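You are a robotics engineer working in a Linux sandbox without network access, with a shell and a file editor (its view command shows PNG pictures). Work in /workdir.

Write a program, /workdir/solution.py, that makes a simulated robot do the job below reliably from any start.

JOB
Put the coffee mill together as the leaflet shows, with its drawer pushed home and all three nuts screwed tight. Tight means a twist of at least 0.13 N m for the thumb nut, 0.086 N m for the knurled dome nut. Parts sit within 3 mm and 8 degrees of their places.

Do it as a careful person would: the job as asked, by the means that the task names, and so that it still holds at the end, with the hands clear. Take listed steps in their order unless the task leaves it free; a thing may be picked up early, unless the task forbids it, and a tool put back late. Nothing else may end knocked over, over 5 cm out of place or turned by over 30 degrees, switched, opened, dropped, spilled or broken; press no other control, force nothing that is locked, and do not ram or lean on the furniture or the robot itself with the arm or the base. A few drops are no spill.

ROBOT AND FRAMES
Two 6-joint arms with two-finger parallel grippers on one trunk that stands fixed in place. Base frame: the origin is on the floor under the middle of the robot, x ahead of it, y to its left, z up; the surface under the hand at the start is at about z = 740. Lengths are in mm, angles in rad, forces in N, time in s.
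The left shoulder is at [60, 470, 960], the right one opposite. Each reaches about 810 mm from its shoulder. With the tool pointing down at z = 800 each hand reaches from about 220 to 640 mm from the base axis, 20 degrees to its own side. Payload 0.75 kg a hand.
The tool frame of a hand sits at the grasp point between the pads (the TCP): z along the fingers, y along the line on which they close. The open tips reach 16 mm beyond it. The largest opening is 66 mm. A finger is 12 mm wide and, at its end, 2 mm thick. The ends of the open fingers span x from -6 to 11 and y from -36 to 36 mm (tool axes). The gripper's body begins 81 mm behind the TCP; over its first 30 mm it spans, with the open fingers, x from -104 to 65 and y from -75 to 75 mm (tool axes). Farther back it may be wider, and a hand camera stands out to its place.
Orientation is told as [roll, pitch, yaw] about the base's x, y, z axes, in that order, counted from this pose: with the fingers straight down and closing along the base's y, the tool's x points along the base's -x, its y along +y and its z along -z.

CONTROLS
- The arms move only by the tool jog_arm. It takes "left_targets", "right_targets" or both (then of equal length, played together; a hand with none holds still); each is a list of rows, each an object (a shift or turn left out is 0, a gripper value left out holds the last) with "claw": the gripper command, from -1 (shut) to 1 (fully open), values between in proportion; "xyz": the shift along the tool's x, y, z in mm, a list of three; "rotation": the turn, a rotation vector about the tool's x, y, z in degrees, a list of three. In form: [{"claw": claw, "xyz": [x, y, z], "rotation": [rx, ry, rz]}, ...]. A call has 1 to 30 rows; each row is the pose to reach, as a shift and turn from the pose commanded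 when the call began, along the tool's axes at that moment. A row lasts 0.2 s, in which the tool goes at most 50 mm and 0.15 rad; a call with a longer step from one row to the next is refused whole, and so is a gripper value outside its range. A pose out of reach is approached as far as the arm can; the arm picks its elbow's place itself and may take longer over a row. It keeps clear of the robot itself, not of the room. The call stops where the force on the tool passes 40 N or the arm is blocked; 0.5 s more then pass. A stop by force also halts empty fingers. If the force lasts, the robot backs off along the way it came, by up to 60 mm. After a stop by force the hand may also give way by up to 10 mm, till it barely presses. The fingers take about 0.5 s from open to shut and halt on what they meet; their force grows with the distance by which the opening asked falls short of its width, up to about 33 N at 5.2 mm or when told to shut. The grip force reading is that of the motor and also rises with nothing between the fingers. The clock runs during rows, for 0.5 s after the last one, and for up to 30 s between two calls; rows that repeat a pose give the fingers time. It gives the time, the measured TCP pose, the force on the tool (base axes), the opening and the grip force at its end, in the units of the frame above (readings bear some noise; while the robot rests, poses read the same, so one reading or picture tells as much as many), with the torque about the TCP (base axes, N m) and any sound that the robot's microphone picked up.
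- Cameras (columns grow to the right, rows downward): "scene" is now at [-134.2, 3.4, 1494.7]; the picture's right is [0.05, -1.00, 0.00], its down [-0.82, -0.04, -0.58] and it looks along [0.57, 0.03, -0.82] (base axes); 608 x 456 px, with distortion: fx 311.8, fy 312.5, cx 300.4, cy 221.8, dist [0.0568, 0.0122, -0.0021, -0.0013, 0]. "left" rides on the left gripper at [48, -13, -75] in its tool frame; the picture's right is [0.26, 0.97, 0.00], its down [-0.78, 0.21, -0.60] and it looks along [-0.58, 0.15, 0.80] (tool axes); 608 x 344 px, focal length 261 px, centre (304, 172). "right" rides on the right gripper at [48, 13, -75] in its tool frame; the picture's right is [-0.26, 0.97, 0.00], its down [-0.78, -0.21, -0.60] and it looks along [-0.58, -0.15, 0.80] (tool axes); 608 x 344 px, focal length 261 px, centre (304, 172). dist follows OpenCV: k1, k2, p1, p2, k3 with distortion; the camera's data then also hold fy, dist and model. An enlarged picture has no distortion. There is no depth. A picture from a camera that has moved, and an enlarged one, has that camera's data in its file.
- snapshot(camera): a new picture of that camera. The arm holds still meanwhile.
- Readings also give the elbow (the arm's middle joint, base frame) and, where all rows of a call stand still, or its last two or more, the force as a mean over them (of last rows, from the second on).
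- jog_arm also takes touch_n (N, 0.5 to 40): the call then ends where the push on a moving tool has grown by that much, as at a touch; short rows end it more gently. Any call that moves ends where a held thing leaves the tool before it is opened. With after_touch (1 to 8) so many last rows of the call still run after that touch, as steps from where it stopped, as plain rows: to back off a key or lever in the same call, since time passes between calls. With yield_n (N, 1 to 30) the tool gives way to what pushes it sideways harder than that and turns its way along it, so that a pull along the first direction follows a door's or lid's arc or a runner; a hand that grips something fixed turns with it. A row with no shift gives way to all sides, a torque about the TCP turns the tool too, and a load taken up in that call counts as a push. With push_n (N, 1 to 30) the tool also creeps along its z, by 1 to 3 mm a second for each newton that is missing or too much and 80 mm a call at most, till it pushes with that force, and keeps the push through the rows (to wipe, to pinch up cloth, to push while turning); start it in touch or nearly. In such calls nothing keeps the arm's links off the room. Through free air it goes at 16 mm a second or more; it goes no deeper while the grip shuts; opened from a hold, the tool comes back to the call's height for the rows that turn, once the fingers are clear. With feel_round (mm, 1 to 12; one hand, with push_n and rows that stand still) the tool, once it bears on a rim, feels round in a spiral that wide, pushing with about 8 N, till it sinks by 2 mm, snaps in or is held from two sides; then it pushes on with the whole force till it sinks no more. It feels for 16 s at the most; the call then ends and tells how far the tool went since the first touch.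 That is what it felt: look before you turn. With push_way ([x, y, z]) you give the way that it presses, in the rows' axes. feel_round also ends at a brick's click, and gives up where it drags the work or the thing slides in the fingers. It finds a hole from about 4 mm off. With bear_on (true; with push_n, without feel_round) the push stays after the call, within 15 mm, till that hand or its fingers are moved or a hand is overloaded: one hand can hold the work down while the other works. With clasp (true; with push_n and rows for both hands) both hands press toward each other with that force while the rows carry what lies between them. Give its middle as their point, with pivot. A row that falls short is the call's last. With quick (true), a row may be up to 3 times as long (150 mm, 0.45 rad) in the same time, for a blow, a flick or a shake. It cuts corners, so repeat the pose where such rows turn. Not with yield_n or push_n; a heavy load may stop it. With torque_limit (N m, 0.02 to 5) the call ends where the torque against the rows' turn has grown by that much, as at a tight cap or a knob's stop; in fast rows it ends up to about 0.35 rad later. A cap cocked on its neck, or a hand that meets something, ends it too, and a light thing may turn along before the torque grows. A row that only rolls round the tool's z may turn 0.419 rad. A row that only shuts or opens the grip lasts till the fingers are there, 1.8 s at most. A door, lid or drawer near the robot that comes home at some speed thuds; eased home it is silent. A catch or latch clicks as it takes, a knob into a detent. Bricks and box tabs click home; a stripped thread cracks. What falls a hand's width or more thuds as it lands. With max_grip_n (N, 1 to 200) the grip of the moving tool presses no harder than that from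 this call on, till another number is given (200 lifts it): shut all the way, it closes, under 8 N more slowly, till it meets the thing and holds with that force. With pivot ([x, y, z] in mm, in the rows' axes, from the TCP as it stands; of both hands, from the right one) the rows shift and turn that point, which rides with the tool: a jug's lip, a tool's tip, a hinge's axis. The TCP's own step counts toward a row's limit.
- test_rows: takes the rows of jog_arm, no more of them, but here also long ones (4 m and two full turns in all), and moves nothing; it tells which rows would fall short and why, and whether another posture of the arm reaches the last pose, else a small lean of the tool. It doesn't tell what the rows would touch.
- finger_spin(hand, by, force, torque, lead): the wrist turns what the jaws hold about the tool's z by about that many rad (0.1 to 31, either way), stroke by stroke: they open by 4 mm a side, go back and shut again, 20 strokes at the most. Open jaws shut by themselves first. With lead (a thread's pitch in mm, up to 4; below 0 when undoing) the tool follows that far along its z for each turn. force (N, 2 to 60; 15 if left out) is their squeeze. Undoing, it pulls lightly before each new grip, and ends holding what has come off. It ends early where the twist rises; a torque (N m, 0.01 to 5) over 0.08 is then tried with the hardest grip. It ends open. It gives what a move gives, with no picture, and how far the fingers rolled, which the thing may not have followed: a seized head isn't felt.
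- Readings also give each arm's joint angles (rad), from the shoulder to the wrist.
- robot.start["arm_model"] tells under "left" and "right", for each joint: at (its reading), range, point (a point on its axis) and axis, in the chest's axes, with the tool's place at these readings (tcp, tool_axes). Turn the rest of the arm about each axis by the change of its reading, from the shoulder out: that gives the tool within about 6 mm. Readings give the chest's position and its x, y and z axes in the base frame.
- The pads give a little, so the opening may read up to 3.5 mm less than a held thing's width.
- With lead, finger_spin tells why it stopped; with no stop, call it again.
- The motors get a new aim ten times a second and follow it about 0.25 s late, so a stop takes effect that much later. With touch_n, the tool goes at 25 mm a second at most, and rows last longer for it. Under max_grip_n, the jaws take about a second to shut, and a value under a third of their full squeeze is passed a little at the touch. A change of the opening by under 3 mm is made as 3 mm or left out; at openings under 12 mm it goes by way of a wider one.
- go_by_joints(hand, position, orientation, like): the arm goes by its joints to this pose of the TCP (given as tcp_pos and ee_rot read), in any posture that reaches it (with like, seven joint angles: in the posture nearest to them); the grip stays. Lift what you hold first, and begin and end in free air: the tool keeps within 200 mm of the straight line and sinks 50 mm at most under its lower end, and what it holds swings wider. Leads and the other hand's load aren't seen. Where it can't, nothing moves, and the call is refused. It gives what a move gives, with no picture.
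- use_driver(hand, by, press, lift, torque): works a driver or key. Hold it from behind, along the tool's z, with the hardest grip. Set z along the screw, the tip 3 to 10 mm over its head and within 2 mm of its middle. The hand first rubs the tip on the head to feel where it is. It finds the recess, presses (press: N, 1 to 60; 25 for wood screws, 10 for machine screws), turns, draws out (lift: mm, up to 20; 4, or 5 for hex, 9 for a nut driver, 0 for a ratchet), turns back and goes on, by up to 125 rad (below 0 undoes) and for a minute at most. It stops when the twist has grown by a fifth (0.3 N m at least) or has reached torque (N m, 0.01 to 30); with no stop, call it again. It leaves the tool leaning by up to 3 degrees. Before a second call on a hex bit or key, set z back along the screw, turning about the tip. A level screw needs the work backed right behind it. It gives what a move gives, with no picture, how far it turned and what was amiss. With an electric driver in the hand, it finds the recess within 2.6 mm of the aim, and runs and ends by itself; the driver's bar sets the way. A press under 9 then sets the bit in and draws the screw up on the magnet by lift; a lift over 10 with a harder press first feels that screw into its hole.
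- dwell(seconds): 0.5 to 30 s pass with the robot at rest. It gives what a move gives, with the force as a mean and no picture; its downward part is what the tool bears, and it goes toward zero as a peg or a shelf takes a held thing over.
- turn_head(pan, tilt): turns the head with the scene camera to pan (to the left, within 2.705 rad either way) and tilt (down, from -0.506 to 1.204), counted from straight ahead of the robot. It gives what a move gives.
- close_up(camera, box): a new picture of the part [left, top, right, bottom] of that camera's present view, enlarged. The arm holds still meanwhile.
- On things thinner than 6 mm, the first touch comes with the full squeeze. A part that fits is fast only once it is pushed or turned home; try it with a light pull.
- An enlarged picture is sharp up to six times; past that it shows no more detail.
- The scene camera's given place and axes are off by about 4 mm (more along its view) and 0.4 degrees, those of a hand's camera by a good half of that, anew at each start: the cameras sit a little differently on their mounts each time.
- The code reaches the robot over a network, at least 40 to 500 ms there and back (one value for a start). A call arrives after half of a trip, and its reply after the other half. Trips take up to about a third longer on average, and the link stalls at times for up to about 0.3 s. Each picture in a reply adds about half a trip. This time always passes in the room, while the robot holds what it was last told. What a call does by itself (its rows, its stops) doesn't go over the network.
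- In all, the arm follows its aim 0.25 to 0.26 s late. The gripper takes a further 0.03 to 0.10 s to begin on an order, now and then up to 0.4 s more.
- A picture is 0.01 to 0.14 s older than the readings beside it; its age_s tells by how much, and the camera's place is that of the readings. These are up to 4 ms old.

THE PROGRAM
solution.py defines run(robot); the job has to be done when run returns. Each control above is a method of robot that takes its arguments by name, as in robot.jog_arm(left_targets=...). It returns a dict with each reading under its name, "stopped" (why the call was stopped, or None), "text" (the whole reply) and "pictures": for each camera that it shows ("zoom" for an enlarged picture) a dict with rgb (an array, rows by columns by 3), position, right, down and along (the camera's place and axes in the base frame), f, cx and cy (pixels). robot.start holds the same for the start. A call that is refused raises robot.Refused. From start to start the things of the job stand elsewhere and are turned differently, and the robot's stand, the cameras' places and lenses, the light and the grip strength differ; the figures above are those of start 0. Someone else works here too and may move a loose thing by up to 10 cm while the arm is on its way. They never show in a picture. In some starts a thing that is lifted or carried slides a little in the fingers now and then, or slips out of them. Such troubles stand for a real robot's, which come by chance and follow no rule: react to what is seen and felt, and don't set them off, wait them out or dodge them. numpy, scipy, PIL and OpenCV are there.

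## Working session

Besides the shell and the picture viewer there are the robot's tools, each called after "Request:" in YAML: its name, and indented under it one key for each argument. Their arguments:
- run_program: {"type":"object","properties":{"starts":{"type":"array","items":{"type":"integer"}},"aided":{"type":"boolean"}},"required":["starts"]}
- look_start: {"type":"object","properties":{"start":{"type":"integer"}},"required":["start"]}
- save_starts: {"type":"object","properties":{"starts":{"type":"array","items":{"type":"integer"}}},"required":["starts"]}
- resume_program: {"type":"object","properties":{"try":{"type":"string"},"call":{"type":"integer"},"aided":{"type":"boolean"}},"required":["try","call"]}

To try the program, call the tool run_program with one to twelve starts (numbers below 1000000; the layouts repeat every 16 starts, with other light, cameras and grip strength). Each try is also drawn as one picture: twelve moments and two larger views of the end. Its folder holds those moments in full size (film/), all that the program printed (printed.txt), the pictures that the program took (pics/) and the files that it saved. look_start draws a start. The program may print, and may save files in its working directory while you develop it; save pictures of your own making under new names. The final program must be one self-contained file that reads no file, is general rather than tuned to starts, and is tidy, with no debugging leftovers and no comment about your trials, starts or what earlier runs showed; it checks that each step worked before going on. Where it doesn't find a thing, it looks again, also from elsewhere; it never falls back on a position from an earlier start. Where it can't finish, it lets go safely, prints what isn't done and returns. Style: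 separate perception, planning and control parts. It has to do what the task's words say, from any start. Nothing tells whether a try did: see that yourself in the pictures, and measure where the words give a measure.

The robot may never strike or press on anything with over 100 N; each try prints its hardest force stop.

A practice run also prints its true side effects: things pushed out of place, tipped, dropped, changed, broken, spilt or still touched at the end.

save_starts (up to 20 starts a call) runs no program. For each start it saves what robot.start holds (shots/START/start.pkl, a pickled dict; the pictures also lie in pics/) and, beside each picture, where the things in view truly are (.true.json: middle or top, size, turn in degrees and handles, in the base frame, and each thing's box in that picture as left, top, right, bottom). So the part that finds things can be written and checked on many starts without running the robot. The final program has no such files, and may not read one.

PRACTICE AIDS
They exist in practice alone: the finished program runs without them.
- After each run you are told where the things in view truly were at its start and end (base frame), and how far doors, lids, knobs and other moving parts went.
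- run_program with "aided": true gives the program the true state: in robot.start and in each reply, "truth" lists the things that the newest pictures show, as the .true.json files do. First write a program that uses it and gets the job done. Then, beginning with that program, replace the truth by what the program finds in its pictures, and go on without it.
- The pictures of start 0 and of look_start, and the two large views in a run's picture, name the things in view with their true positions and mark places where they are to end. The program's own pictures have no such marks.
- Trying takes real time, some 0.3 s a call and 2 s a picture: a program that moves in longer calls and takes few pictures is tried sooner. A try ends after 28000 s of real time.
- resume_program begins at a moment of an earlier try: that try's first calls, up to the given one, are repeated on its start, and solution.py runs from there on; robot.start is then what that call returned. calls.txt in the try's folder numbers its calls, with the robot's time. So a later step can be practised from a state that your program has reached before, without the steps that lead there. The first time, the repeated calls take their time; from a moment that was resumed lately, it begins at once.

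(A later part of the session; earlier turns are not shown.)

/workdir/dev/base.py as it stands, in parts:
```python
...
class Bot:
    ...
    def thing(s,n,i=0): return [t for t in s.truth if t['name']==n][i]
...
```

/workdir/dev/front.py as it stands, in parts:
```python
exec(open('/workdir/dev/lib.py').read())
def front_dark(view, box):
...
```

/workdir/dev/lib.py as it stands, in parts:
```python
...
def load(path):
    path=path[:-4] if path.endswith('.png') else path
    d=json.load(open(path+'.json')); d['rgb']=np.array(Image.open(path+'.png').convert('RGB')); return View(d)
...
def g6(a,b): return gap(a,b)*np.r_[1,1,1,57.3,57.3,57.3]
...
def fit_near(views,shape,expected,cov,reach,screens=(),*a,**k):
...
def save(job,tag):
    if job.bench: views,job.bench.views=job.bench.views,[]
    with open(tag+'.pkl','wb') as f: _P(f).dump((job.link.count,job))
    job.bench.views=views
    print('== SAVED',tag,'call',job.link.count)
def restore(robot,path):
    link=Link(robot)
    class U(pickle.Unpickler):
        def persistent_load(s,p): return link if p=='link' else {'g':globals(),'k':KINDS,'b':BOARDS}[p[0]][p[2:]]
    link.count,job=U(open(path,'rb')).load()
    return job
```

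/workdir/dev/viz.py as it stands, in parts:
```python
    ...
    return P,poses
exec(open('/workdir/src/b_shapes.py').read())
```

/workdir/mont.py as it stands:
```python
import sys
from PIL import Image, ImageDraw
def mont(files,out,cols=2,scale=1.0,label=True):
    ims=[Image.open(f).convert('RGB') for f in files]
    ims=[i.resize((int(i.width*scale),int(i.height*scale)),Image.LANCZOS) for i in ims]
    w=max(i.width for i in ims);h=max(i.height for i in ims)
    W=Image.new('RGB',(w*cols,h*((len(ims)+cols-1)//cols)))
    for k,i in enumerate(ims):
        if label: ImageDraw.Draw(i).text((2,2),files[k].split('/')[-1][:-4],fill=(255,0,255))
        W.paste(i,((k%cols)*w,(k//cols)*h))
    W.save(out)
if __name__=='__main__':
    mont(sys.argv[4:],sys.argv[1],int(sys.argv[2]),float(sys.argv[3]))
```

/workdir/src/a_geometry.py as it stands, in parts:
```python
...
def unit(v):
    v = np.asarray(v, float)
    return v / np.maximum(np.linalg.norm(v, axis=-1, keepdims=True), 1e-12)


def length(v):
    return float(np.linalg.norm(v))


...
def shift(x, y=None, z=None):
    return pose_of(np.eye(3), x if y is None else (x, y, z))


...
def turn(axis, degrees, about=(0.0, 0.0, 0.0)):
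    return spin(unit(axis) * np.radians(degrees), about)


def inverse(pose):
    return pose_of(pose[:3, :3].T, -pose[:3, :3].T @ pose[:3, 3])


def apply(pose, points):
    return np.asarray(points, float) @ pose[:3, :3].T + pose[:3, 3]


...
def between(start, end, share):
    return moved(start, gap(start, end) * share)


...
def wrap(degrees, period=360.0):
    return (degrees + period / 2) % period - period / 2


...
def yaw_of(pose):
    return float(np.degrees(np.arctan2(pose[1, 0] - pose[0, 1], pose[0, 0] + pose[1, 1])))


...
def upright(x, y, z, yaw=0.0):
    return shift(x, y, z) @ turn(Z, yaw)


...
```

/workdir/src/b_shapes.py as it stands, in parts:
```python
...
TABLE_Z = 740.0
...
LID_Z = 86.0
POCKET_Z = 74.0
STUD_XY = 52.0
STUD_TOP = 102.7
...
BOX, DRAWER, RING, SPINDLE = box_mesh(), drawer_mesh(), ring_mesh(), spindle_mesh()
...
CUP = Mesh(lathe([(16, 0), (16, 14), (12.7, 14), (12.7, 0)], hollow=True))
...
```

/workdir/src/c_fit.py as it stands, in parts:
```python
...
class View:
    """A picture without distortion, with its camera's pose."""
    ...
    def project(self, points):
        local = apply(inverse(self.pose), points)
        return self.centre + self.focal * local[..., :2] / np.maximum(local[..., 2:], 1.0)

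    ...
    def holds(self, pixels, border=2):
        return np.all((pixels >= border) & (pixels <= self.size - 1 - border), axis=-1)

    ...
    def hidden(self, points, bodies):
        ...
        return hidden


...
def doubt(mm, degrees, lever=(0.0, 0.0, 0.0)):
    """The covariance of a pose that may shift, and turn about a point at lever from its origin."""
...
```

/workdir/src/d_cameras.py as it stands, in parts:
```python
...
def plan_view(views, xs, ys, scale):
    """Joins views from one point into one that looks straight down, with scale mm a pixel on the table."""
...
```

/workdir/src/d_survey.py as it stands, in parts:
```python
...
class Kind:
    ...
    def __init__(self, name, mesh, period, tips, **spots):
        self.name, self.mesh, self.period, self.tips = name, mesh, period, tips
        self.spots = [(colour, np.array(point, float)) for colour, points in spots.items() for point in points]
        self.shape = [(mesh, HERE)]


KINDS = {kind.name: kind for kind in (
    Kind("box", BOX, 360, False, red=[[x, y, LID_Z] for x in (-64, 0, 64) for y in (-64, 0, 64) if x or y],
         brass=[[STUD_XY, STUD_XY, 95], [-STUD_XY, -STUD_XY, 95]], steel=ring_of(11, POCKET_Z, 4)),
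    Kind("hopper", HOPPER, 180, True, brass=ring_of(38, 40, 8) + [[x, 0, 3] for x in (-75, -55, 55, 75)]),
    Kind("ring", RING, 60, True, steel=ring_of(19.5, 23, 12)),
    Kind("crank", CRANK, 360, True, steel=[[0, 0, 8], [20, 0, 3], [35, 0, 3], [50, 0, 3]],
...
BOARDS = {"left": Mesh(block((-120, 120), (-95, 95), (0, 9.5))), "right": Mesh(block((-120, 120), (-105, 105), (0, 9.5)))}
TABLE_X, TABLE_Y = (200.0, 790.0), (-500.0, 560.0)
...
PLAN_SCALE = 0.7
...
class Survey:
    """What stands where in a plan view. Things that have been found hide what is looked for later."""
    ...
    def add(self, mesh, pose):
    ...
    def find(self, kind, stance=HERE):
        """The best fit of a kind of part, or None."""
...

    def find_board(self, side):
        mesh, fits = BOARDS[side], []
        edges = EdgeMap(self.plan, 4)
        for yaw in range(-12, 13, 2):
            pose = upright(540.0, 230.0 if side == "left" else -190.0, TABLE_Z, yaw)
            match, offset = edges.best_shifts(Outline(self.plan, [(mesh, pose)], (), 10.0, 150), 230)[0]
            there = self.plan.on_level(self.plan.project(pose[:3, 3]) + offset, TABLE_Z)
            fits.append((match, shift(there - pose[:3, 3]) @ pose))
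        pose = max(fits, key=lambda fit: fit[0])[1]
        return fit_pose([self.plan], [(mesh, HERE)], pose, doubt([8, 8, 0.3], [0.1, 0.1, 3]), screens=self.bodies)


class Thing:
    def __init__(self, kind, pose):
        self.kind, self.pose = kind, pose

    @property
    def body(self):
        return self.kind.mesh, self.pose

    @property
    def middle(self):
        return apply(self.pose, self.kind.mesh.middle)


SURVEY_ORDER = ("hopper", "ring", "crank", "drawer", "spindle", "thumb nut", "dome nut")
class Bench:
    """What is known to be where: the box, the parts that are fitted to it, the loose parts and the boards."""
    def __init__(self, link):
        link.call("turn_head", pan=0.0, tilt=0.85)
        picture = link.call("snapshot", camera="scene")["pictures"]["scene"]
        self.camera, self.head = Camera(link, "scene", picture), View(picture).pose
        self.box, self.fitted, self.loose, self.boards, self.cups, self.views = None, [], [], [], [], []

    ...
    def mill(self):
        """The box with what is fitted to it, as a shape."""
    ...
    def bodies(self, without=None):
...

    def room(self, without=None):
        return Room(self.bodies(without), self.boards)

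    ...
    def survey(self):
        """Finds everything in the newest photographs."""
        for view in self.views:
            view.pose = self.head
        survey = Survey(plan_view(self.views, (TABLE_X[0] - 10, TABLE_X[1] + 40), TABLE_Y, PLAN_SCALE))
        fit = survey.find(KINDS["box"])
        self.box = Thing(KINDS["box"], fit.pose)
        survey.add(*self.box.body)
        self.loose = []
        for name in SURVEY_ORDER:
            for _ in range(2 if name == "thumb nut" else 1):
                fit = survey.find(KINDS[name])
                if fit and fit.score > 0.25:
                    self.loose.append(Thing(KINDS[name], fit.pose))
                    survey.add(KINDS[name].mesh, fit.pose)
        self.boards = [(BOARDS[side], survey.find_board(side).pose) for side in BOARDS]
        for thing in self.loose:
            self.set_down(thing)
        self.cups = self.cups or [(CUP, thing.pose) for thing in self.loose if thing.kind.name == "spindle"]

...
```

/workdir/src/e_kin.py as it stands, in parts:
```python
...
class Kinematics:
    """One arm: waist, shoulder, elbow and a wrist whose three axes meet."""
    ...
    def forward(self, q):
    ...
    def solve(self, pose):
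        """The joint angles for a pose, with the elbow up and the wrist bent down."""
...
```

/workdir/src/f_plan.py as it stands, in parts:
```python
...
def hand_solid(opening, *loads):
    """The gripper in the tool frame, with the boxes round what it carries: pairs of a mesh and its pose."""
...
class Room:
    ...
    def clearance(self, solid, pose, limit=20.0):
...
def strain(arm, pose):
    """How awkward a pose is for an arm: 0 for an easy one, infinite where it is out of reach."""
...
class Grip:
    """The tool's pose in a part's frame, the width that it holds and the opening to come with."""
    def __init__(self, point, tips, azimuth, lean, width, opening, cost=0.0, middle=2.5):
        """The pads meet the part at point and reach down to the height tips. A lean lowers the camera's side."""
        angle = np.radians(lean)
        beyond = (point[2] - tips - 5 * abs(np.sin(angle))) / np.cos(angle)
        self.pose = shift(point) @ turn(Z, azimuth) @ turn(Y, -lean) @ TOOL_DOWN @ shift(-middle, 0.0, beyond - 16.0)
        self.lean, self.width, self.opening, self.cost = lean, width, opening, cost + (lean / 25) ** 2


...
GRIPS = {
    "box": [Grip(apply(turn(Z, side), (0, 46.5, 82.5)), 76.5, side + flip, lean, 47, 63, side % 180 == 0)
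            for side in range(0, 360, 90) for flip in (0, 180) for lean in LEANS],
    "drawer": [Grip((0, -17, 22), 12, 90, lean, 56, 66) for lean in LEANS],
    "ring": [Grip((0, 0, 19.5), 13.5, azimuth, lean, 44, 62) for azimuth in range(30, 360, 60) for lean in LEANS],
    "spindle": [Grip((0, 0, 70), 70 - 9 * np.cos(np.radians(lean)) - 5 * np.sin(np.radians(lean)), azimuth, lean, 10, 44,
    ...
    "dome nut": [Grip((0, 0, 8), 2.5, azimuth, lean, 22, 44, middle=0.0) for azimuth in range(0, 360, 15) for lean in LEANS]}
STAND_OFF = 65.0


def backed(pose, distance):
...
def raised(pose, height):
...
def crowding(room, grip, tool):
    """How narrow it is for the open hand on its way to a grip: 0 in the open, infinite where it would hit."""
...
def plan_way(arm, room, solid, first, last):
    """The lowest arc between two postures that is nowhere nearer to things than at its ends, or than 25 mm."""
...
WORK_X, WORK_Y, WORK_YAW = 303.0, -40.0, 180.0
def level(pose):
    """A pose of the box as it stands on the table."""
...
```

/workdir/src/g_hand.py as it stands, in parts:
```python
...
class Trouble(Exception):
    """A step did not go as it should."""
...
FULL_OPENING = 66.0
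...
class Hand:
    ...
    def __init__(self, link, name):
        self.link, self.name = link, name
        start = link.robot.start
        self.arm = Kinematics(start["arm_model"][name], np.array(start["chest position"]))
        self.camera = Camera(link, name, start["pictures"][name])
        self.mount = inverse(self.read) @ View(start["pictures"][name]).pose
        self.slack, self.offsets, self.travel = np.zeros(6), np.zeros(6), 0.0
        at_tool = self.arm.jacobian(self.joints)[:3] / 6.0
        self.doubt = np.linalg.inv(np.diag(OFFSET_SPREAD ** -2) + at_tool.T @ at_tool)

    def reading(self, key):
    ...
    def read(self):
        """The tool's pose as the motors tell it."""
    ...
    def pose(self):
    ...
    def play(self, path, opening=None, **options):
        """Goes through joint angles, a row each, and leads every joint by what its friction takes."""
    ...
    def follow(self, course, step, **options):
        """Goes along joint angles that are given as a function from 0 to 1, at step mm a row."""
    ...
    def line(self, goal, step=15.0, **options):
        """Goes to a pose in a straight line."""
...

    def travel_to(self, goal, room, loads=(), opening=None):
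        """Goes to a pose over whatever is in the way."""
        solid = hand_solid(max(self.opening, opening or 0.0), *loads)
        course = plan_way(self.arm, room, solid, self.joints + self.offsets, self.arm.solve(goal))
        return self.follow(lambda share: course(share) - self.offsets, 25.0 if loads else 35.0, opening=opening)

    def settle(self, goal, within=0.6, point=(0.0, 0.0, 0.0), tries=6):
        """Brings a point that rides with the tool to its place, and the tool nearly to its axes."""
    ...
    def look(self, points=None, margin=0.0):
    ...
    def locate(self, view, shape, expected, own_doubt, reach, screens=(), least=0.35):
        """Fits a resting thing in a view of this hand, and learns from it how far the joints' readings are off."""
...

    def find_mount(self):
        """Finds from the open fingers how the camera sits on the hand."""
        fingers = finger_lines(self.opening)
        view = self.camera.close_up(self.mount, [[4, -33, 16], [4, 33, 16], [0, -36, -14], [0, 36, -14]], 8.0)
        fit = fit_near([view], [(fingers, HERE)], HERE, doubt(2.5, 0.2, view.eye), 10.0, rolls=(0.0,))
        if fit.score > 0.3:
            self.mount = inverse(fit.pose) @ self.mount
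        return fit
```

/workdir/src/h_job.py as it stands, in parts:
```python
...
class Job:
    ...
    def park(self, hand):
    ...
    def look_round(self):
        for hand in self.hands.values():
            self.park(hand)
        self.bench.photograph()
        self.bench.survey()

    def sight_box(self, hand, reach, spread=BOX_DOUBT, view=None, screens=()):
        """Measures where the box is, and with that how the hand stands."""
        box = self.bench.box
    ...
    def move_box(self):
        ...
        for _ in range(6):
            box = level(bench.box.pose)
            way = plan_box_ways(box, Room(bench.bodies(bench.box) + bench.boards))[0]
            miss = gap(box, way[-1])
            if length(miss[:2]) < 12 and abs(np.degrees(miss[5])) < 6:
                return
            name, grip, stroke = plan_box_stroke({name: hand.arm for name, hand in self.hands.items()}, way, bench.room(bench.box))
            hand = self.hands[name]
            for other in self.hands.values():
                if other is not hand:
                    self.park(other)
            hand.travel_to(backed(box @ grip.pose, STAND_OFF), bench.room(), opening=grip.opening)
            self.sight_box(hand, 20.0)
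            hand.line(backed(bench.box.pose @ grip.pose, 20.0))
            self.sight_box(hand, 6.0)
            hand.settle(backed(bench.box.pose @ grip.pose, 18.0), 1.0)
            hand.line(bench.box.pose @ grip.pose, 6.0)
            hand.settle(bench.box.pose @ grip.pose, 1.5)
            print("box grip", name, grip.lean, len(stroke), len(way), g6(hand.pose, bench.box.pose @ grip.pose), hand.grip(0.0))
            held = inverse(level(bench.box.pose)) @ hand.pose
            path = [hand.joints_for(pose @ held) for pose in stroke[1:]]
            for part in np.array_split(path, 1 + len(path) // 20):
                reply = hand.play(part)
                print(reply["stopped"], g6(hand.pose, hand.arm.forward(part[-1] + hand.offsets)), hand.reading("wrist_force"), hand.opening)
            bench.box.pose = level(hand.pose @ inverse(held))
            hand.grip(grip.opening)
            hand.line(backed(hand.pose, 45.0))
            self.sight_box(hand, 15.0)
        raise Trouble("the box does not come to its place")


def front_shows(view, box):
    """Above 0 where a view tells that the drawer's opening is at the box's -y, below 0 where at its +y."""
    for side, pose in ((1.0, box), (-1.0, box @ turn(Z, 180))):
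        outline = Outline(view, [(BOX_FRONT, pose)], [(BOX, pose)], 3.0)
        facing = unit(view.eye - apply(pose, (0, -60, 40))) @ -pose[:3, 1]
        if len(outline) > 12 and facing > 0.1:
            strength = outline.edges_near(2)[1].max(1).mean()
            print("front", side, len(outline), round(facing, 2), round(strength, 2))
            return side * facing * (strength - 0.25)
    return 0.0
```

```bash
cd /workdir; python3 - <<'E'
import re
s=open('src/h_job.py').read()
s=s[:s.index('def front_shows')].rstrip()+'\n'
s=s.replace('''        bench.survey()
        front = yaw_of(places[0]) + (0.0 if sum(front_shows(*seen) for seen in views) > 0 else 180.0)
        bench.box.pose = level(between(*places, 0.5) @ turn(Z, front - yaw_of(places[0])))
''','''        bench.box.pose = level(between(*places, 0.5))
        bench.survey()
        views.append((bench.plan, bench.box.pose))
        if sum(opening_shows(view, box) - opening_shows(view, box @ turn(Z, 180)) for view, box in views) < 0:
            bench.box.pose = bench.box.pose @ turn(Z, 180)
''')
s=s.replace('''            print("box grip", name, grip.lean, len(stroke), len(way), g6(hand.pose, bench.box.pose @ grip.pose), hand.grip(0.0))
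''','''            hand.grip(0.0)
''').replace('''                reply = hand.play(part)
                print(reply["stopped"], g6(hand.pose, hand.arm.forward(part[-1] + hand.offsets)), hand.reading("wrist_force"), hand.opening)
''','''                if hand.play(part)["stopped"]:
                    break
''')
open('src/h_job.py','w').write(s)
s=open('src/d_survey.py').read()
s=s.replace('''class Thing:
''','''def opening_shows(view, box):
    """Above 0 where a view shows the drawer's dark opening at the box's -y, below 0 where it shows a plain wall."""
    xs, zs = (grid.ravel() for grid in np.meshgrid(np.arange(-56.0, 57.0, 2.0), np.arange(13.0, 40.0, 2.0)))
    points = apply(box, np.stack([xs, np.full(len(xs), -60.5), zs], 1))
    pixels = view.project(points)
    seen = view.holds(pixels) & ~view.hidden(points, [(BOX, box), *view.screens])
    facing = unit(view.eye - points.mean(0)) @ -box[:3, 1]
    inner, outer = seen & (np.abs(xs) < 25), seen & (np.abs(xs) > 34)
    if facing < 0.1 or min(inner.sum(), outer.sum()) < 15:
        return 0.0
    light = cv2.remap(view.rgb.mean(2).astype(np.float32), pixels[None].astype(np.float32), None, cv2.INTER_LINEAR)[0] + 5
    return facing * (np.log(np.percentile(light[outer], 30) / np.percentile(light[inner], 30)) - 0.35)


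class Thing:
''')
s=s.replace('''        survey = Survey(plan_view(self.views, (TABLE_X[0] - 10, TABLE_X[1] + 40), TABLE_Y, PLAN_SCALE))
        fit = survey.find(KINDS["box"])
        self.box = Thing(KINDS["box"], fit.pose)
        survey.add(*self.box.body)
        self.loose = []
        for name in SURVEY_ORDER:
            for _ in range(2 if name == "thumb nut" else 1):
                fit = survey.find(KINDS[name])
                if fit and fit.score > 0.25:
                    self.loose.append(Thing(KINDS[name], fit.pose))
                    survey.add(KINDS[name].mesh, fit.pose)
''','''        self.plan = plan_view(self.views, (TABLE_X[0] - 10, TABLE_X[1] + 40), TABLE_Y, PLAN_SCALE)
        survey = Survey(self.plan)
        self.box = Thing(KINDS["box"], level(survey.find_mill(self.mill, self.box and self.box.pose).pose))
        for mesh, place in self.mill:
            survey.add(mesh, self.box.pose @ place)
        self.loose = []
        for name in SURVEY_ORDER:
            for _ in range(1 + (name == "thumb nut") - sum(part.kind.name == name for part in self.fitted)):
                fit = survey.find(KINDS[name])
                if fit and fit.score > 0.25:
                    self.loose.append(Thing(KINDS[name], fit.pose))
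                    survey.add(KINDS[name].mesh, fit.pose)
''')
s=s.replace('''    def find_board(self, side):''','''    def find_mill(self, shape, last):
        """The box with what is fitted to it, turned the same way round as it last was."""
        fits = [] if last is None else [fit_near([self.plan], shape, last, doubt([10, 10, 3], [0.3, 0.3, 4]), 30.0)]
        if not fits or fits[0].score < 0.5:
            fit = self.find(KINDS["box"])
            if fit and last is not None and abs(wrap(yaw_of(fit.pose) - yaw_of(last))) > 90:
                fit.pose = fit.pose @ turn(Z, 180)
            fits += [fit] if fit else []
        if not fits or max(fit.score for fit in fits) < 0.25:
            raise Trouble("the box is not in sight")
        return max(fits, key=lambda fit: fit.score)

    def find_board(self, side):''')
s=s.replace("self.box, self.fitted, self.loose, self.boards, self.cups, self.views = None, [], [], [], [], []","self.box, self.fitted, self.loose, self.boards, self.cups = None, [], [], [], []\n        self.views, self.plan = [], None")
open('src/d_survey.py','w').write(s)
s=open('src/b_shapes.py').read()
s=re.sub(r'BOX_FRONT = .*\n','',s)
open('src/b_shapes.py','w').write(s)
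s=open('dev/lib.py').read()
s=s.replace("if job.bench: views,job.bench.views=job.bench.views,[]","if job.bench: views,job.bench.views,job.bench.plan=job.bench.views,[],None")
open('dev/lib.py','w').write(s)
E
cat >> src/f_plan.py <<'E'


def seats(place, step):
    """A part's place in the box's frame, in each of the turns that will do."""
    return [place @ turn(Z, angle) for angle in np.arange(0.0, 360.0, step)]


class Step:
    """A part with its places, and the way that it goes in: from how far off, and where it first meets the mill."""

    def __init__(self, name, places, way, above, entry):
        self.name, self.places, self.way, self.above, self.entry = name, places, np.array(way, float), above, entry

    def short_of(self, place, distance):
        return shift(-self.way * distance) @ place


EAR_Z, CRANK_Z = LID_Z + 3.6, 149.0
STEPS = [Step("drawer", [shift(0, -28.4, 9.5)], Y, 112.0, 88.6),
         Step("ring", seats(shift(0, 0, POCKET_Z), 60), -Z, 32.0, 12.0),
         Step("spindle", seats(shift(0, 0, POCKET_Z - 10), 60), -Z, 46.0, 10.0),
         Step("hopper", seats(upright(0, 0, LID_Z, 45), 180), -Z, 98.0, 45.0),
         Step("thumb nut", seats(shift(STUD_XY, STUD_XY, EAR_Z), 15), -Z, 30.0, STUD_TOP - EAR_Z),
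         Step("thumb nut", seats(shift(-STUD_XY, -STUD_XY, EAR_Z), 15), -Z, 30.0, STUD_TOP - EAR_Z),
         Step("crank", seats(shift(0, 0, CRANK_Z), 15), -Z, 38.0, 22.5),
         Step("dome nut", seats(shift(0, 0, CRANK_Z + 12), 15), -Z, 26.0, 10.5)]


def plan_place(arm, held, goals, room, opening):
    """The cost and the number of the goal at which a part that is held so is best put down."""
    solid, best = hand_solid(opening), (np.inf, 0)
    costs = [strain(arm, goal @ inverse(held)) + 0.5 * strain(arm, raised(goal @ inverse(held), 40.0))
             + (arm.solve(goal @ inverse(held))[5] / 2) ** 2 for goal in goals]
    for number in np.argsort(costs):
        if costs[number] >= best[0]:
            break
        gap_left = room.clearance(solid, goals[number] @ inverse(held), 10.0)
        best = min(best, (costs[number] + ((10.0 - gap_left) / 4) ** 2, number))
    return best


def plan_pick(arms, thing, goals, room, goal_room):
    """The cost, arm and grip with which a part is best taken to one of some goals."""
    choices, best = [], (np.inf, None, None)
    for name, arm in arms.items():
        for grip in GRIPS[thing.kind.name]:
            tool = thing.pose @ grip.pose
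            choices.append((grip.cost + strain(arm, tool) + 0.3 * strain(arm, backed(tool, STAND_OFF)), name, grip))
    for cost, name, grip in sorted(choices, key=lambda choice: choice[0]):
        if cost >= best[0]:
            break
        cost += crowding(room, grip, thing.pose @ grip.pose)
        if cost < best[0]:
            cost += plan_place(arms[name], inverse(grip.pose), goals, goal_room, grip.width)[0]
            best = min(best, (cost, name, grip), key=lambda choice: choice[0])
    return best
E
cat > dev/plantest.py <<'E'
exec(open('/workdir/dev/lib.py').read())
LOG['on']=False
NAMES={'hopper':'mill hopper','ring':'ring burr','crank':'mill crank','drawer':'mill drawer','spindle':'burr spindle','thumb nut':'thumb nut','dome nut':'knurled dome nut'}
for n in map(int,sys.argv[1:]):
    st=pickle.load(open('shots/%d/start.pkl'%n,'rb'))
    arms={k:Kinematics(st['arm_model'][k],np.array(st['chest position'])) for k in('left','right')}
    cache='pics/bench%d.pkl'%n
    b=Bench.__new__(Bench); P,T=pickle.load(open('runs/008_start%d/survey.pkl'%n,'rb'))
    b.box,b.fitted,b.loose,b.boards,b.cups=None,[],[],[],[]
    if not os.path.exists(cache):
        b.views=[View(p) for p in P]; b.head=b.views[0].pose
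        poses=[v.pose for v in b.views]
        b.survey()
        pickle.dump(([(t.kind.name,t.pose) for t in b.loose],[p for _,p in b.boards],b.cups[0][1]),open(cache,'wb'))
    L,B,C=pickle.load(open(cache,'rb'))
    b.loose=[Thing(KINDS[k],p) for k,p in L]; b.boards=list(zip(BOARDS.values(),B)); b.cups=[(CUP,C)]
    b.box=Thing(KINDS['box'],upright(WORK_X,WORK_Y,TABLE_Z,WORK_YAW)); out=[]; t0=time.time()
    for step in STEPS:
        th=[t for t in b.loose if t.kind.name==step.name][0]
        goals=[b.box.pose@(step.short_of(p,46) if step.name=='drawer' else p) for p in step.places]
        cost,name,grip=plan_pick(arms,th,goals,b.room(th),b.room(th))
        out.append('%s %s %s %.1f'%(step.name[:3],name and name[0],grip and grip.lean,cost))
        b.loose.remove(th); b.fitted.append(Thing(th.kind,step.places[0]))
    print(n,' | '.join(out),'%.0fs'%(time.time()-t0))
E
python3 dev/plantest.py 0 1 2 3 4 5 & python3 dev/plantest.py 6 7 8 9 10 11; wait
```

```text
0 dra l 15 1.1 | rin l 10 5.2 | spi l 45 0.6 | hop r -30 3.1 | thu r -25 2.9 | thu r -20 4.1 | cra r -5 1.6 | dom r -10 3.2 12s
1 dra l 15 0.6 | rin l 5 4.8 | spi l 45 0.6 | hop r -25 2.4 | thu r -5 2.2 | thu r -15 3.1 | cra r 0 1.5 | dom r -10 3.2 21s
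2 dra l 15 0.8 | rin l 5 4.8 | spi l 45 0.6 | hop r -30 3.4 | thu r -10 2.2 | thu r -15 3.1 | cra r 15 5.9 | dom r -10 3.2 12s
3 dra l 15 0.6 | rin l 5 4.8 | spi l 45 0.6 | hop r -25 2.4 | thu r -5 2.2 | thu r -15 3.1 | cra r 0 1.5 | dom r -10 3.2 17s
4 dra l 10 2.3 | rin l 5 4.8 | spi l 45 0.6 | hop r -20 2.1 | thu r -5 2.2 | thu r -15 3.1 | cra r 0 1.5 | dom r -10 3.2 23s
5 dra l 15 0.6 | rin l 5 4.8 | spi l 45 0.7 | hop r 10 1.9 | thu r -5 2.2 | thu r -20 3.1 | cra r 0 1.5 | dom r -10 3.2 16s
6 dra l 15 0.6 | rin l 10 5.1 | spi l 45 0.7 | hop r -20 2.6 | thu r -5 2.2 | thu r -15 3.1 | cra r 0 1.5 | dom r -10 3.2 15s
7 dra l 15 0.7 | rin l 10 5.1 | spi l 45 0.7 | hop r -20 2.1 | thu r -5 2.2 | thu r -15 3.0 | cra r 0 1.5 | dom r -10 3.2 17s
8 dra l 15 0.6 | rin l 10 5.0 | spi l 45 0.6 | hop r -25 4.5 | thu r -5 2.2 | thu r -15 3.1 | cra r -10 1.9 | dom r -10 3.2 17s
9 dra l 15 0.6 | rin l 10 5.0 | spi l 45 0.7 | hop r 10 2.0 | thu r -5 2.2 | thu r -15 3.1 | cra r 0 1.5 | dom r -10 3.2 22s
10 dra l 40 8.5 | rin l 10 5.3 | spi l 45 0.6 | hop r -10 1.6 | thu r -5 2.2 | thu r -15 3.1 | cra r 0 1.5 | dom r -10 3.2 21s
11 dra l 15 0.7 | rin l 5 4.8 | spi l 45 0.7 | hop r -15 1.9 | thu r -5 2.2 | thu r -15 3.0 | cra r -10 1.9 | dom r -10 3.2 17s
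```

```bash
cd /workdir; python3 - <<'E'
s=open('src/g_hand.py').read()
s=s.replace('''        self.slack, self.offsets, self.travel = np.zeros(6), np.zeros(6), 0.0
''','''        self.slack, self.offsets, self.travel = np.zeros(6), np.zeros(6), 0.0
        self.load, self.load_doubt = None, None
''')
s=s.replace('''    def travel_to(self, goal, room, loads=(), opening=None):
        """Goes to a pose over whatever is in the way."""
        solid = hand_solid(max(self.opening, opening or 0.0), *loads)
        course = plan_way(self.arm, room, solid, self.joints + self.offsets, self.arm.solve(goal))
        return self.follow(lambda share: course(share) - self.offsets, 25.0 if loads else 35.0, opening=opening)
''','''    def travel_to(self, goal, room, opening=None):
        """Goes to a pose over whatever is in the way."""
        solid = hand_solid(max(self.opening, opening or 0.0), *([self.load.body] if self.load else []))
        course = plan_way(self.arm, room, solid, self.joints + self.offsets, self.arm.solve(goal))
        return self.follow(lambda share: course(share) - self.offsets, 25.0 if self.load else 35.0, opening=opening)

    @property
    def carried(self):
        """The pose of what the hand holds."""
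        return self.pose @ self.load.pose

    def tool_for(self, pose):
        """The tool's pose that brings what it holds to a pose."""
        return pose @ inverse(self.load.pose)
''')
s=s.replace('''    def find_mount(self):''','''    def locate_load(self, view, screens=(), reach=4.0):
        """Fits what the hand holds in a view of its own."""
        tool, load = self.pose, self.load
        slide = doubt([1.5, 0.3, 1.5], [0.6, 3.0, 0.6], -load.pose[:3, 3])
        slide[3:, 3:] += np.outer(load.pose[:3, 2], load.pose[:3, 2]) * np.radians(load.kind.twist) ** 2
        axes = np.kron(np.eye(2), tool[:3, :3])
        fit = fit_near([view], load.kind.shape, self.carried, axes @ slide @ axes.T, reach, screens, (0.0,))
        if fit.score >= 0.3:
            load.pose = inverse(tool) @ fit.pose
        return fit

    def find_mount(self):''')
open('src/g_hand.py','w').write(s)
s=open('src/d_survey.py').read()
s=s.replace('''        self.shape = [(mesh, HERE)]
''','''        self.shape = [(mesh, HERE)]
        self.twist = 3.0 if name in ("hopper", "crank", "spindle") else 0.0
''')
open('src/d_survey.py','w').write(s)
s=open('src/h_job.py').read()
s+='''
    def sight_part(self, hand, thing, reach, spread):
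        view = hand.look(apply(thing.pose, thing.kind.mesh.corners), reach + 4.0)
        fit = hand.locate(view, thing.kind.shape, thing.pose, spread, reach, self.bench.bodies(thing))
        if fit.score < 0.35:
            raise Trouble(f"the {thing.kind.name} is not where it was")
        thing.pose = fit.pose

    def pick(self, thing, goals):
        bench, kind = self.bench, thing.kind
        room = bench.room(thing)
        cost, name, grip = plan_pick({name: hand.arm for name, hand in self.hands.items()}, thing, goals, room, room)
        if name is None:
            raise Trouble(f"no hand can take the {kind.name}")
        hand = self.hands[name]
        print("PICK", kind.name, name, grip.lean, round(cost, 1))  #dev
        self.make_way(hand)
        hand.travel_to(backed(thing.pose @ grip.pose, STAND_OFF), bench.room(), opening=FULL_OPENING)
        lean = 4.0 if kind.tips else 0.5
        self.sight_part(hand, thing, 20.0, doubt([5, 5, 2], [lean, lean, 6 if kind.period else 0.01]))
        hand.line(backed(thing.pose @ grip.pose, 24.0))
        self.sight_part(hand, thing, 4.0, doubt([1.5, 1.5, 1.5], [lean / 2, lean / 2, 3 if kind.period else 0.01]))
        tool = thing.pose @ grip.pose
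        hand.line(backed(tool, 12.0), 6.0, opening=grip.opening)
        hand.line(tool, 5.0)
        hand.settle(tool, 0.7)
        print("  at grip", g6(tool, hand.pose))  #dev
        held = inverse(hand.pose) @ thing.pose
        opening = hand.grip(0.0)
        print("  opening", opening, g6(tool, hand.pose), hand.reading("grip_force"))  #dev
        if not -4.0 < opening - grip.width < 2.0:
            hand.grip(grip.opening)
            hand.line(backed(hand.pose, STAND_OFF))
            raise Trouble(f"the {kind.name} is not between the fingers")
        hand.load = Thing(kind, shift(0.0, -apply(held, grip.point)[1], 0.0) @ held)
        bench.loose.remove(thing)
        hand.line(raised(hand.pose, 25.0), 6.0)
        hand.locate_load(hand.look(apply(hand.carried, kind.mesh.corners), 8.0))
        print("  held", g6(inverse(grip.pose), hand.load.pose), hand.opening)  #dev
        return hand

    def make_way(self, hand):
        for other in self.hands.values():
            if other is not hand:
                self.park(other)

    def sight_work(self, hand, points=None, margin=0.0, reach=4.0):
        """Measures, in one picture, where the box is and how the part sits in the hand."""
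        bench = self.bench
        view = hand.look(points, margin)
        self.sight_box(hand, reach, view=view, screens=[(hand.load.kind.mesh, hand.carried)])
        hand.locate_load(view, bench.bodies())

    def fit_drawer(self, step):
        bench, place = self.bench, step.places[0]
        hand = self.pick(bench.nearest("drawer"), [bench.box.pose @ step.short_of(place, 46.0)])
        hand.travel_to(hand.tool_for(raised(bench.box.pose @ step.short_of(place, step.above), 6.0)), bench.room())
        self.sight_work(hand, reach=15.0)
        back = apply(hand.load.pose, (0.0, 57.0, 15.0))
        for distance, height in ((104.0, 2.0), (93.0, 1.2)):
            hand.settle(hand.tool_for(raised(bench.box.pose @ step.short_of(place, distance), height)), 0.5, back)
            print("  drawer", g6(place, inverse(bench.box.pose) @ hand.carried))  #dev
            if distance > 100:
                self.sight_work(hand)
        for distance in (80.0, 48.0):
            hand.line(hand.tool_for(raised(bench.box.pose @ step.short_of(place, distance), 1.0)), 5.0)
            print("  drawer", g6(place, inverse(bench.box.pose) @ hand.carried), hand.reading("wrist_force"))  #dev
        self.sight_work(hand)
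        print("  drawer", g6(place, inverse(bench.box.pose) @ hand.carried), hand.reading("wrist_force"))  #dev
        drawer = inverse(bench.box.pose) @ hand.carried
        hand.grip(FULL_OPENING)
        hand.load = None
        hand.line(backed(hand.pose, 45.0))
        pusher = DRAWER_PUSH.pose
        start = bench.box.pose @ step.short_of(place, place[1, 3] - drawer[1, 3] + 8.0) @ pusher
        hand.line(raised(start, 35.0), opening=DRAWER_PUSH.opening)
        hand.line(start)
        hand.settle(start, 1.5)
        hand.look()
        hand.line(bench.box.pose @ step.short_of(place, 8.0) @ pusher, 6.0)
        hand.line(bench.box.pose @ step.short_of(place, -3.0) @ pusher, 2.0)
        print("  push", g6(bench.box.pose @ place @ pusher, hand.pose), hand.reading("wrist_force"))  #dev
        hand.line(raised(bench.box.pose @ step.short_of(place, 40.0) @ pusher, 15.0), opening=FULL_OPENING)
        view = self.sight_box(hand, 8.0, screens=[(DRAWER, bench.box.pose @ place)])
        fit = fit_near([view], [(DRAWER, HERE)], bench.box.pose @ place, doubt([0.5, 3, 0.5], 0.5), 6.0, bench.bodies(), (0.0,))
        bench.fitted.append(Thing(KINDS["drawer"], place))
'''
s=s.replace('''            for other in self.hands.values():
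                if other is not hand:
                    self.park(other)
            hand.travel_to(backed(box''','''            self.make_way(hand)
            hand.travel_to(backed(box''')
open('src/h_job.py','w').write(s)
s=open('src/f_plan.py').read()
s=s.replace("        self.lean, self.width, self.opening, self.cost = lean, width, opening, cost + (lean / 25) ** 2","        self.point, self.lean, self.width, self.opening = point, lean, width, opening\n        self.cost = cost + (lean / 25) ** 2")
s=s.replace("STAND_OFF = 65.0","STAND_OFF = 65.0\nDRAWER_PUSH = Grip((0, -39.0, 19), 16, 270, 40, 30, 30, middle=-1.3)")
open('src/f_plan.py','w').write(s)
s=open('src/d_survey.py').read()
s=s.replace('''    def room(self, without=None):''','''    def nearest(self, name):
        """The loose part of a kind that is nearest to the box."""
        things = [thing for thing in self.loose if thing.kind.name == name]
        if not things:
            raise Trouble(f"no {name} is in sight")
        return min(things, key=lambda thing: length(thing.middle - self.box.middle))

    def room(self, without=None):''')
open('src/d_survey.py','w').write(s)
E
cat > dev/t.py <<'E'
exec(open('/workdir/dev/lib.py').read())
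for g in (GRIPS['drawer'][9],DRAWER_PUSH): print(g.lean); print(g.pose); print(apply(g.pose,[[-1.3,0,16],[8.7,0,16],[-19,0,-34],[18.5,0,-34]]))
E
python3 dev/t.py
```

```text
15
[[ -0.    -1.     0.     0.  ]
 [ -0.97   0.     0.26 -16.39]
 [ -0.26   0.    -0.97  29.4 ]
 [  0.     0.     0.     1.  ]]
[[  0.   -11.    14.28]
 [ -0.   -20.66  11.69]
 [  0.    -6.84  67.15]
 [ -0.   -43.06  57.45]]
40
[[  0.     1.    -0.     0.  ]
 [  0.77  -0.    -0.64 -27.54]
 [ -0.64   0.    -0.77  30.64]
 [  0.     0.     0.     1.  ]]
[[  0.   -38.82  19.21]
 [  0.   -31.16  12.79]
 [  0.   -20.24  68.89]
 [  0.     8.49  44.79]]
```

```bash
cd /workdir; sed -i 's/^DRAWER_PUSH = .*/DRAWER_PUSH = Grip((0, -38, 19), 16.5, 90, 30, 30, 30, middle=-1.33)/' src/f_plan.py
cat > solution.py <<'E'
exec(open('/workdir/dev/lib.py').read())
def run(robot):
    job=restore(robot,'/workdir/runs/010_start6/box.pkl')
    for h in job.hands.values(): h.load=None
    job.fit_drawer(STEPS[0])
    save(job,'drawer')
E
```

```text
(no output)
```

Request:
resume_program:
  try: "010_start6"
  call: 45
  aided: true

```text
start 6: the program ran to its end; ended at 160 s after 42 calls; force stops 0; side effects: none; picture: runs/011_start6/film.png
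truly, at the start (base frame, mm): coffee mill box middle [520.0, 8.0, 791.0], turned -92.0 degrees; mill drawer middle [459.0, 285.0, 769.0], turned -27.0 degrees; ring burr middle [562.0, 181.0, 762.0], turned 32.0 degrees; burr spindle middle [626.0, 194.0, 804.0], turned -86.0 degrees; mill hopper middle [613.0, -192.0, 776.0], turned 100.0 degrees; mill crank middle [472.0, -266.0, 768.0], turned 86.0 degrees; thumb nut middle [521.0, -129.0, 758.0], turned 50.0 degrees; thumb nut middle [476.0, -138.0, 758.0], turned -129.0 degrees; knurled dome nut middle [401.0, -288.0, 750.0], turned 174.0 degrees; hopper board middle [545.0, -205.0, 745.0], turned -90.0 degrees; burr board middle [554.0, 235.0, 752.0], turned -86.0 degrees
truly, at the end (base frame, mm): coffee mill box middle [300.0, -37.0, 791.0], turned -179.0 degrees; mill drawer middle [298.0, -8.0, 769.0], turned -179.0 degrees; ring burr middle [562.0, 181.0, 762.0], turned 32.0 degrees; burr spindle middle [626.0, 194.0, 804.0], turned -86.0 degrees; mill hopper middle [613.0, -192.0, 776.0], turned 100.0 degrees; mill crank middle [472.0, -266.0, 768.0], turned 86.0 degrees; thumb nut middle [521.0, -129.0, 758.0], turned 50.0 degrees; thumb nut middle [476.0, -138.0, 758.0], turned -129.0 degrees; knurled dome nut middle [401.0, -288.0, 750.0], turned 174.0 degrees; burr board middle [554.0, 235.0, 752.0], turned -86.0 degrees; hopper board middle [545.0, -205.0, 745.0], turned -90.0 degrees
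PICK drawer left 15 0.6
  [1] drawer 0.66 n452 [ 2.7  2.   0.5 -0.   0.1 -0.3]
  [2] drawer 0.60 n552 [ 1.  -0.1  0.3 -0.  -0.2  0.1]
  at grip [-0.56  0.06 -0.56  0.    0.03  0.24]
  opening 55.2 [-0.76  0.36 -0.56  0.03  0.08  0.14] 23.0
  [3] drawer 0.56 n570 [ 0.1 -0.2 -0.6 -0.1  0.  -0.2]
  held [-0.09 -0.21  0.02  0.15  0.03  0.37] 55.2
  [4] box 0.62 n318 [ 2.   0.2  0.9 -0.2  0.1  0.2]
  [5] drawer 0.61 n435 [ 0.1  1.6 -1.8  4.3  0.1  0.4]
  drawer [   1.7  -104.05    1.79   -1.19    0.24    0.02]
  [6] box 0.58 n396 [-0.9  0.9 -1.3  0.1  0.  -0.4]
  [7] drawer 0.61 n434 [-0. -0. -0.  0.  0.  0.]
  drawer [  0.02 -92.9    1.72  -0.3    0.26   0.14]
  drawer [  0.21 -79.94   1.66   0.16   0.07  -0.26] [-5.   7.8  1.7]
  drawer [  0.2  -48.49   0.72   0.02  -0.18  -0.08] [-4.   7.8  3.1]
  [8] box 0.50 n374 [ 0.9 -0.6  0.3 -0.1 -0.1  0. ]
  [9] drawer 0.53 n345 [ 0.   0.2 -0.1  0.3 -0.1  0.1]
  drawer [  0.99 -49.28   0.35  -0.31  -0.22  -0.06] [-4.   7.8  3.1]
  push [ 0.39  1.23 -3.47  0.68  0.56  0.05] [-4.7 11.3  3.7]
  [10] box 0.65 n518 [-1.   0.9 -0.1  0.   0.   0.3]
  [11] drawer 0.60 n138 [ 0.  -0.2  0.2 -0.   0.1 -0. ]
== SAVED drawer call 87
```

```bash
cd /workdir; python3 mont.py pics/m1.png 2 1 runs/011_start6/fits/{002,003,006,007,009,011}.png
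```

```text
(no output)
```

View /workdir/pics/m1.png

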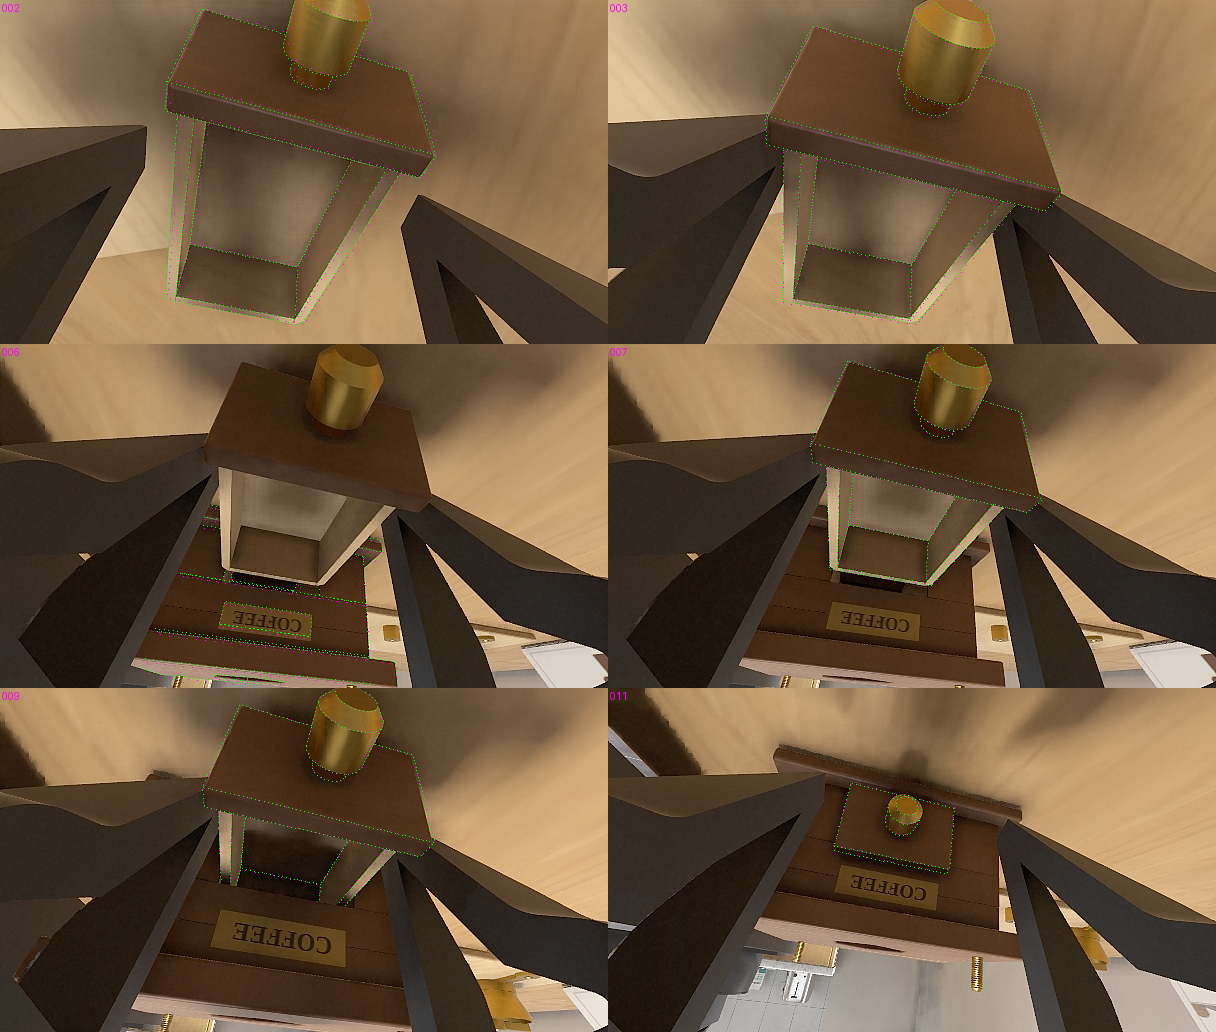

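```bash
cd /workdir; python3 - <<'E'
s=open('src/f_plan.py').read()
a=s.index('class Step:'); b=s.index('def plan_place')
s=s[:a]+'''class Step:
    """A part with its places and the way that it goes in. At each gate, so many mm short of its place, it enters something."""

    def __init__(self, name, places, way, above, gates, point=(0.0, 0.0, 0.0)):
        self.name, self.places, self.way = name, places, np.array(way, float)
        self.above, self.gates, self.point = above, gates, np.array(point, float)

    def short_of(self, place, distance):
        return shift(-self.way * distance) @ place


EAR_Z, CRANK_Z = LID_Z + 3.6, 149.0
STEPS = [Step("drawer", [shift(0, -28.4, 9.5)], Y, 112.0, [88.6]),
         Step("ring", seats(shift(0, 0, POCKET_Z), 60), -Z, 32.0, [12.0]),
         Step("spindle", seats(shift(0, 0, POCKET_Z - 10), 15), -Z, 50.0, [34.0, 10.0]),
         Step("hopper", seats(upright(0, 0, LID_Z, 45), 180), -Z, 98.0, [45.0, 17.0], (0, 0, 30)),
         Step("thumb nut", seats(shift(STUD_XY, STUD_XY, EAR_Z), 15), -Z, 30.0, [STUD_TOP - EAR_Z]),
         Step("thumb nut", seats(shift(-STUD_XY, -STUD_XY, EAR_Z), 15), -Z, 30.0, [STUD_TOP - EAR_Z]),
         Step("crank", seats(shift(0, 0, CRANK_Z), 15), -Z, 38.0, [22.5]),
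         Step("dome nut", seats(shift(0, 0, CRANK_Z + 12), 15), -Z, 26.0, [10.5])]


'''+s[b:]
open('src/f_plan.py','w').write(s)
s=open('src/h_job.py').read()
s+='''
    def bring(self, step):
        """Takes a part and holds it over its place."""
        bench = self.bench
        hand = self.pick(bench.nearest(step.name), [bench.box.pose @ place for place in step.places])
        goals = [bench.box.pose @ place for place in step.places]
        place = step.places[plan_place(hand.arm, hand.load.pose, goals, bench.room(), hand.opening)[1]]
        hand.travel_to(hand.tool_for(bench.box.pose @ step.short_of(place, step.above)), bench.room())
        self.sight_work(hand, reach=15.0)
        return hand, place

    def off_place(self, hand, step, place):
        """How far the part in the hand is from its place, in the box's axes."""
        return gap(place @ shift(step.point), inverse(self.bench.box.pose) @ hand.carried @ shift(step.point))

    def lower(self, hand, step, place, gates):
        bench, mesh = self.bench, hand.load.kind.mesh
        for gate in gates:
            hand.line(hand.tool_for(bench.box.pose @ step.short_of(place, gate + 7.0)), 6.0)
            self.sight_work(hand, apply(hand.carried, mesh.corners), 22.0)
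            print("  seen", gate, self.off_place(hand, step, place) * [1, 1, 1, 57, 57, 57], hand.reading("wrist_force"))  #dev
            hand.settle(hand.tool_for(bench.box.pose @ step.short_of(place, gate + 3.0)), 0.4, apply(hand.load.pose, step.point))
            print("  gate", gate, self.off_place(hand, step, place) * [1, 1, 1, 57, 57, 57], hand.reading("wrist_force"))  #dev

    def fit_part(self, step):
        bench = self.bench
        hand, place = self.bring(step)
        self.lower(hand, step, place, step.gates)
        hand.line(hand.tool_for(bench.box.pose @ step.short_of(place, -1.5)), 4.0)
        print("  down", self.off_place(hand, step, place) * [1, 1, 1, 57, 57, 57], hand.reading("wrist_force"))  #dev
        self.sight_work(hand, apply(hand.carried, hand.load.kind.mesh.corners), 22.0)
        print("  seen", self.off_place(hand, step, place) * [1, 1, 1, 57, 57, 57], hand.reading("wrist_force"))  #dev
        kind = hand.load.kind
        hand.grip(hand.opening + 12.0)
        hand.load = None
        hand.line(backed(hand.pose, 55.0), opening=None)
        hand.grip(FULL_OPENING)
        view = self.sight_box(hand, 6.0, screens=[(kind.mesh, bench.box.pose @ place)])
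        fit = fit_near([view], kind.shape, bench.box.pose @ place, doubt(2.0, 2.0), 5.0, bench.bodies(), (0.0,))
        bench.fitted.append(Thing(kind, place))
'''
open('src/h_job.py','w').write(s)
E
cat > solution.py <<'E'
exec(open('/workdir/dev/lib.py').read())
def run(robot):
    job=restore(robot,'/workdir/runs/011_start6/drawer.pkl')
    for k in (1,2,3):
        job.fit_part(STEPS[k])
        save(job,STEPS[k].name)
E
```

```text
(no output)
```

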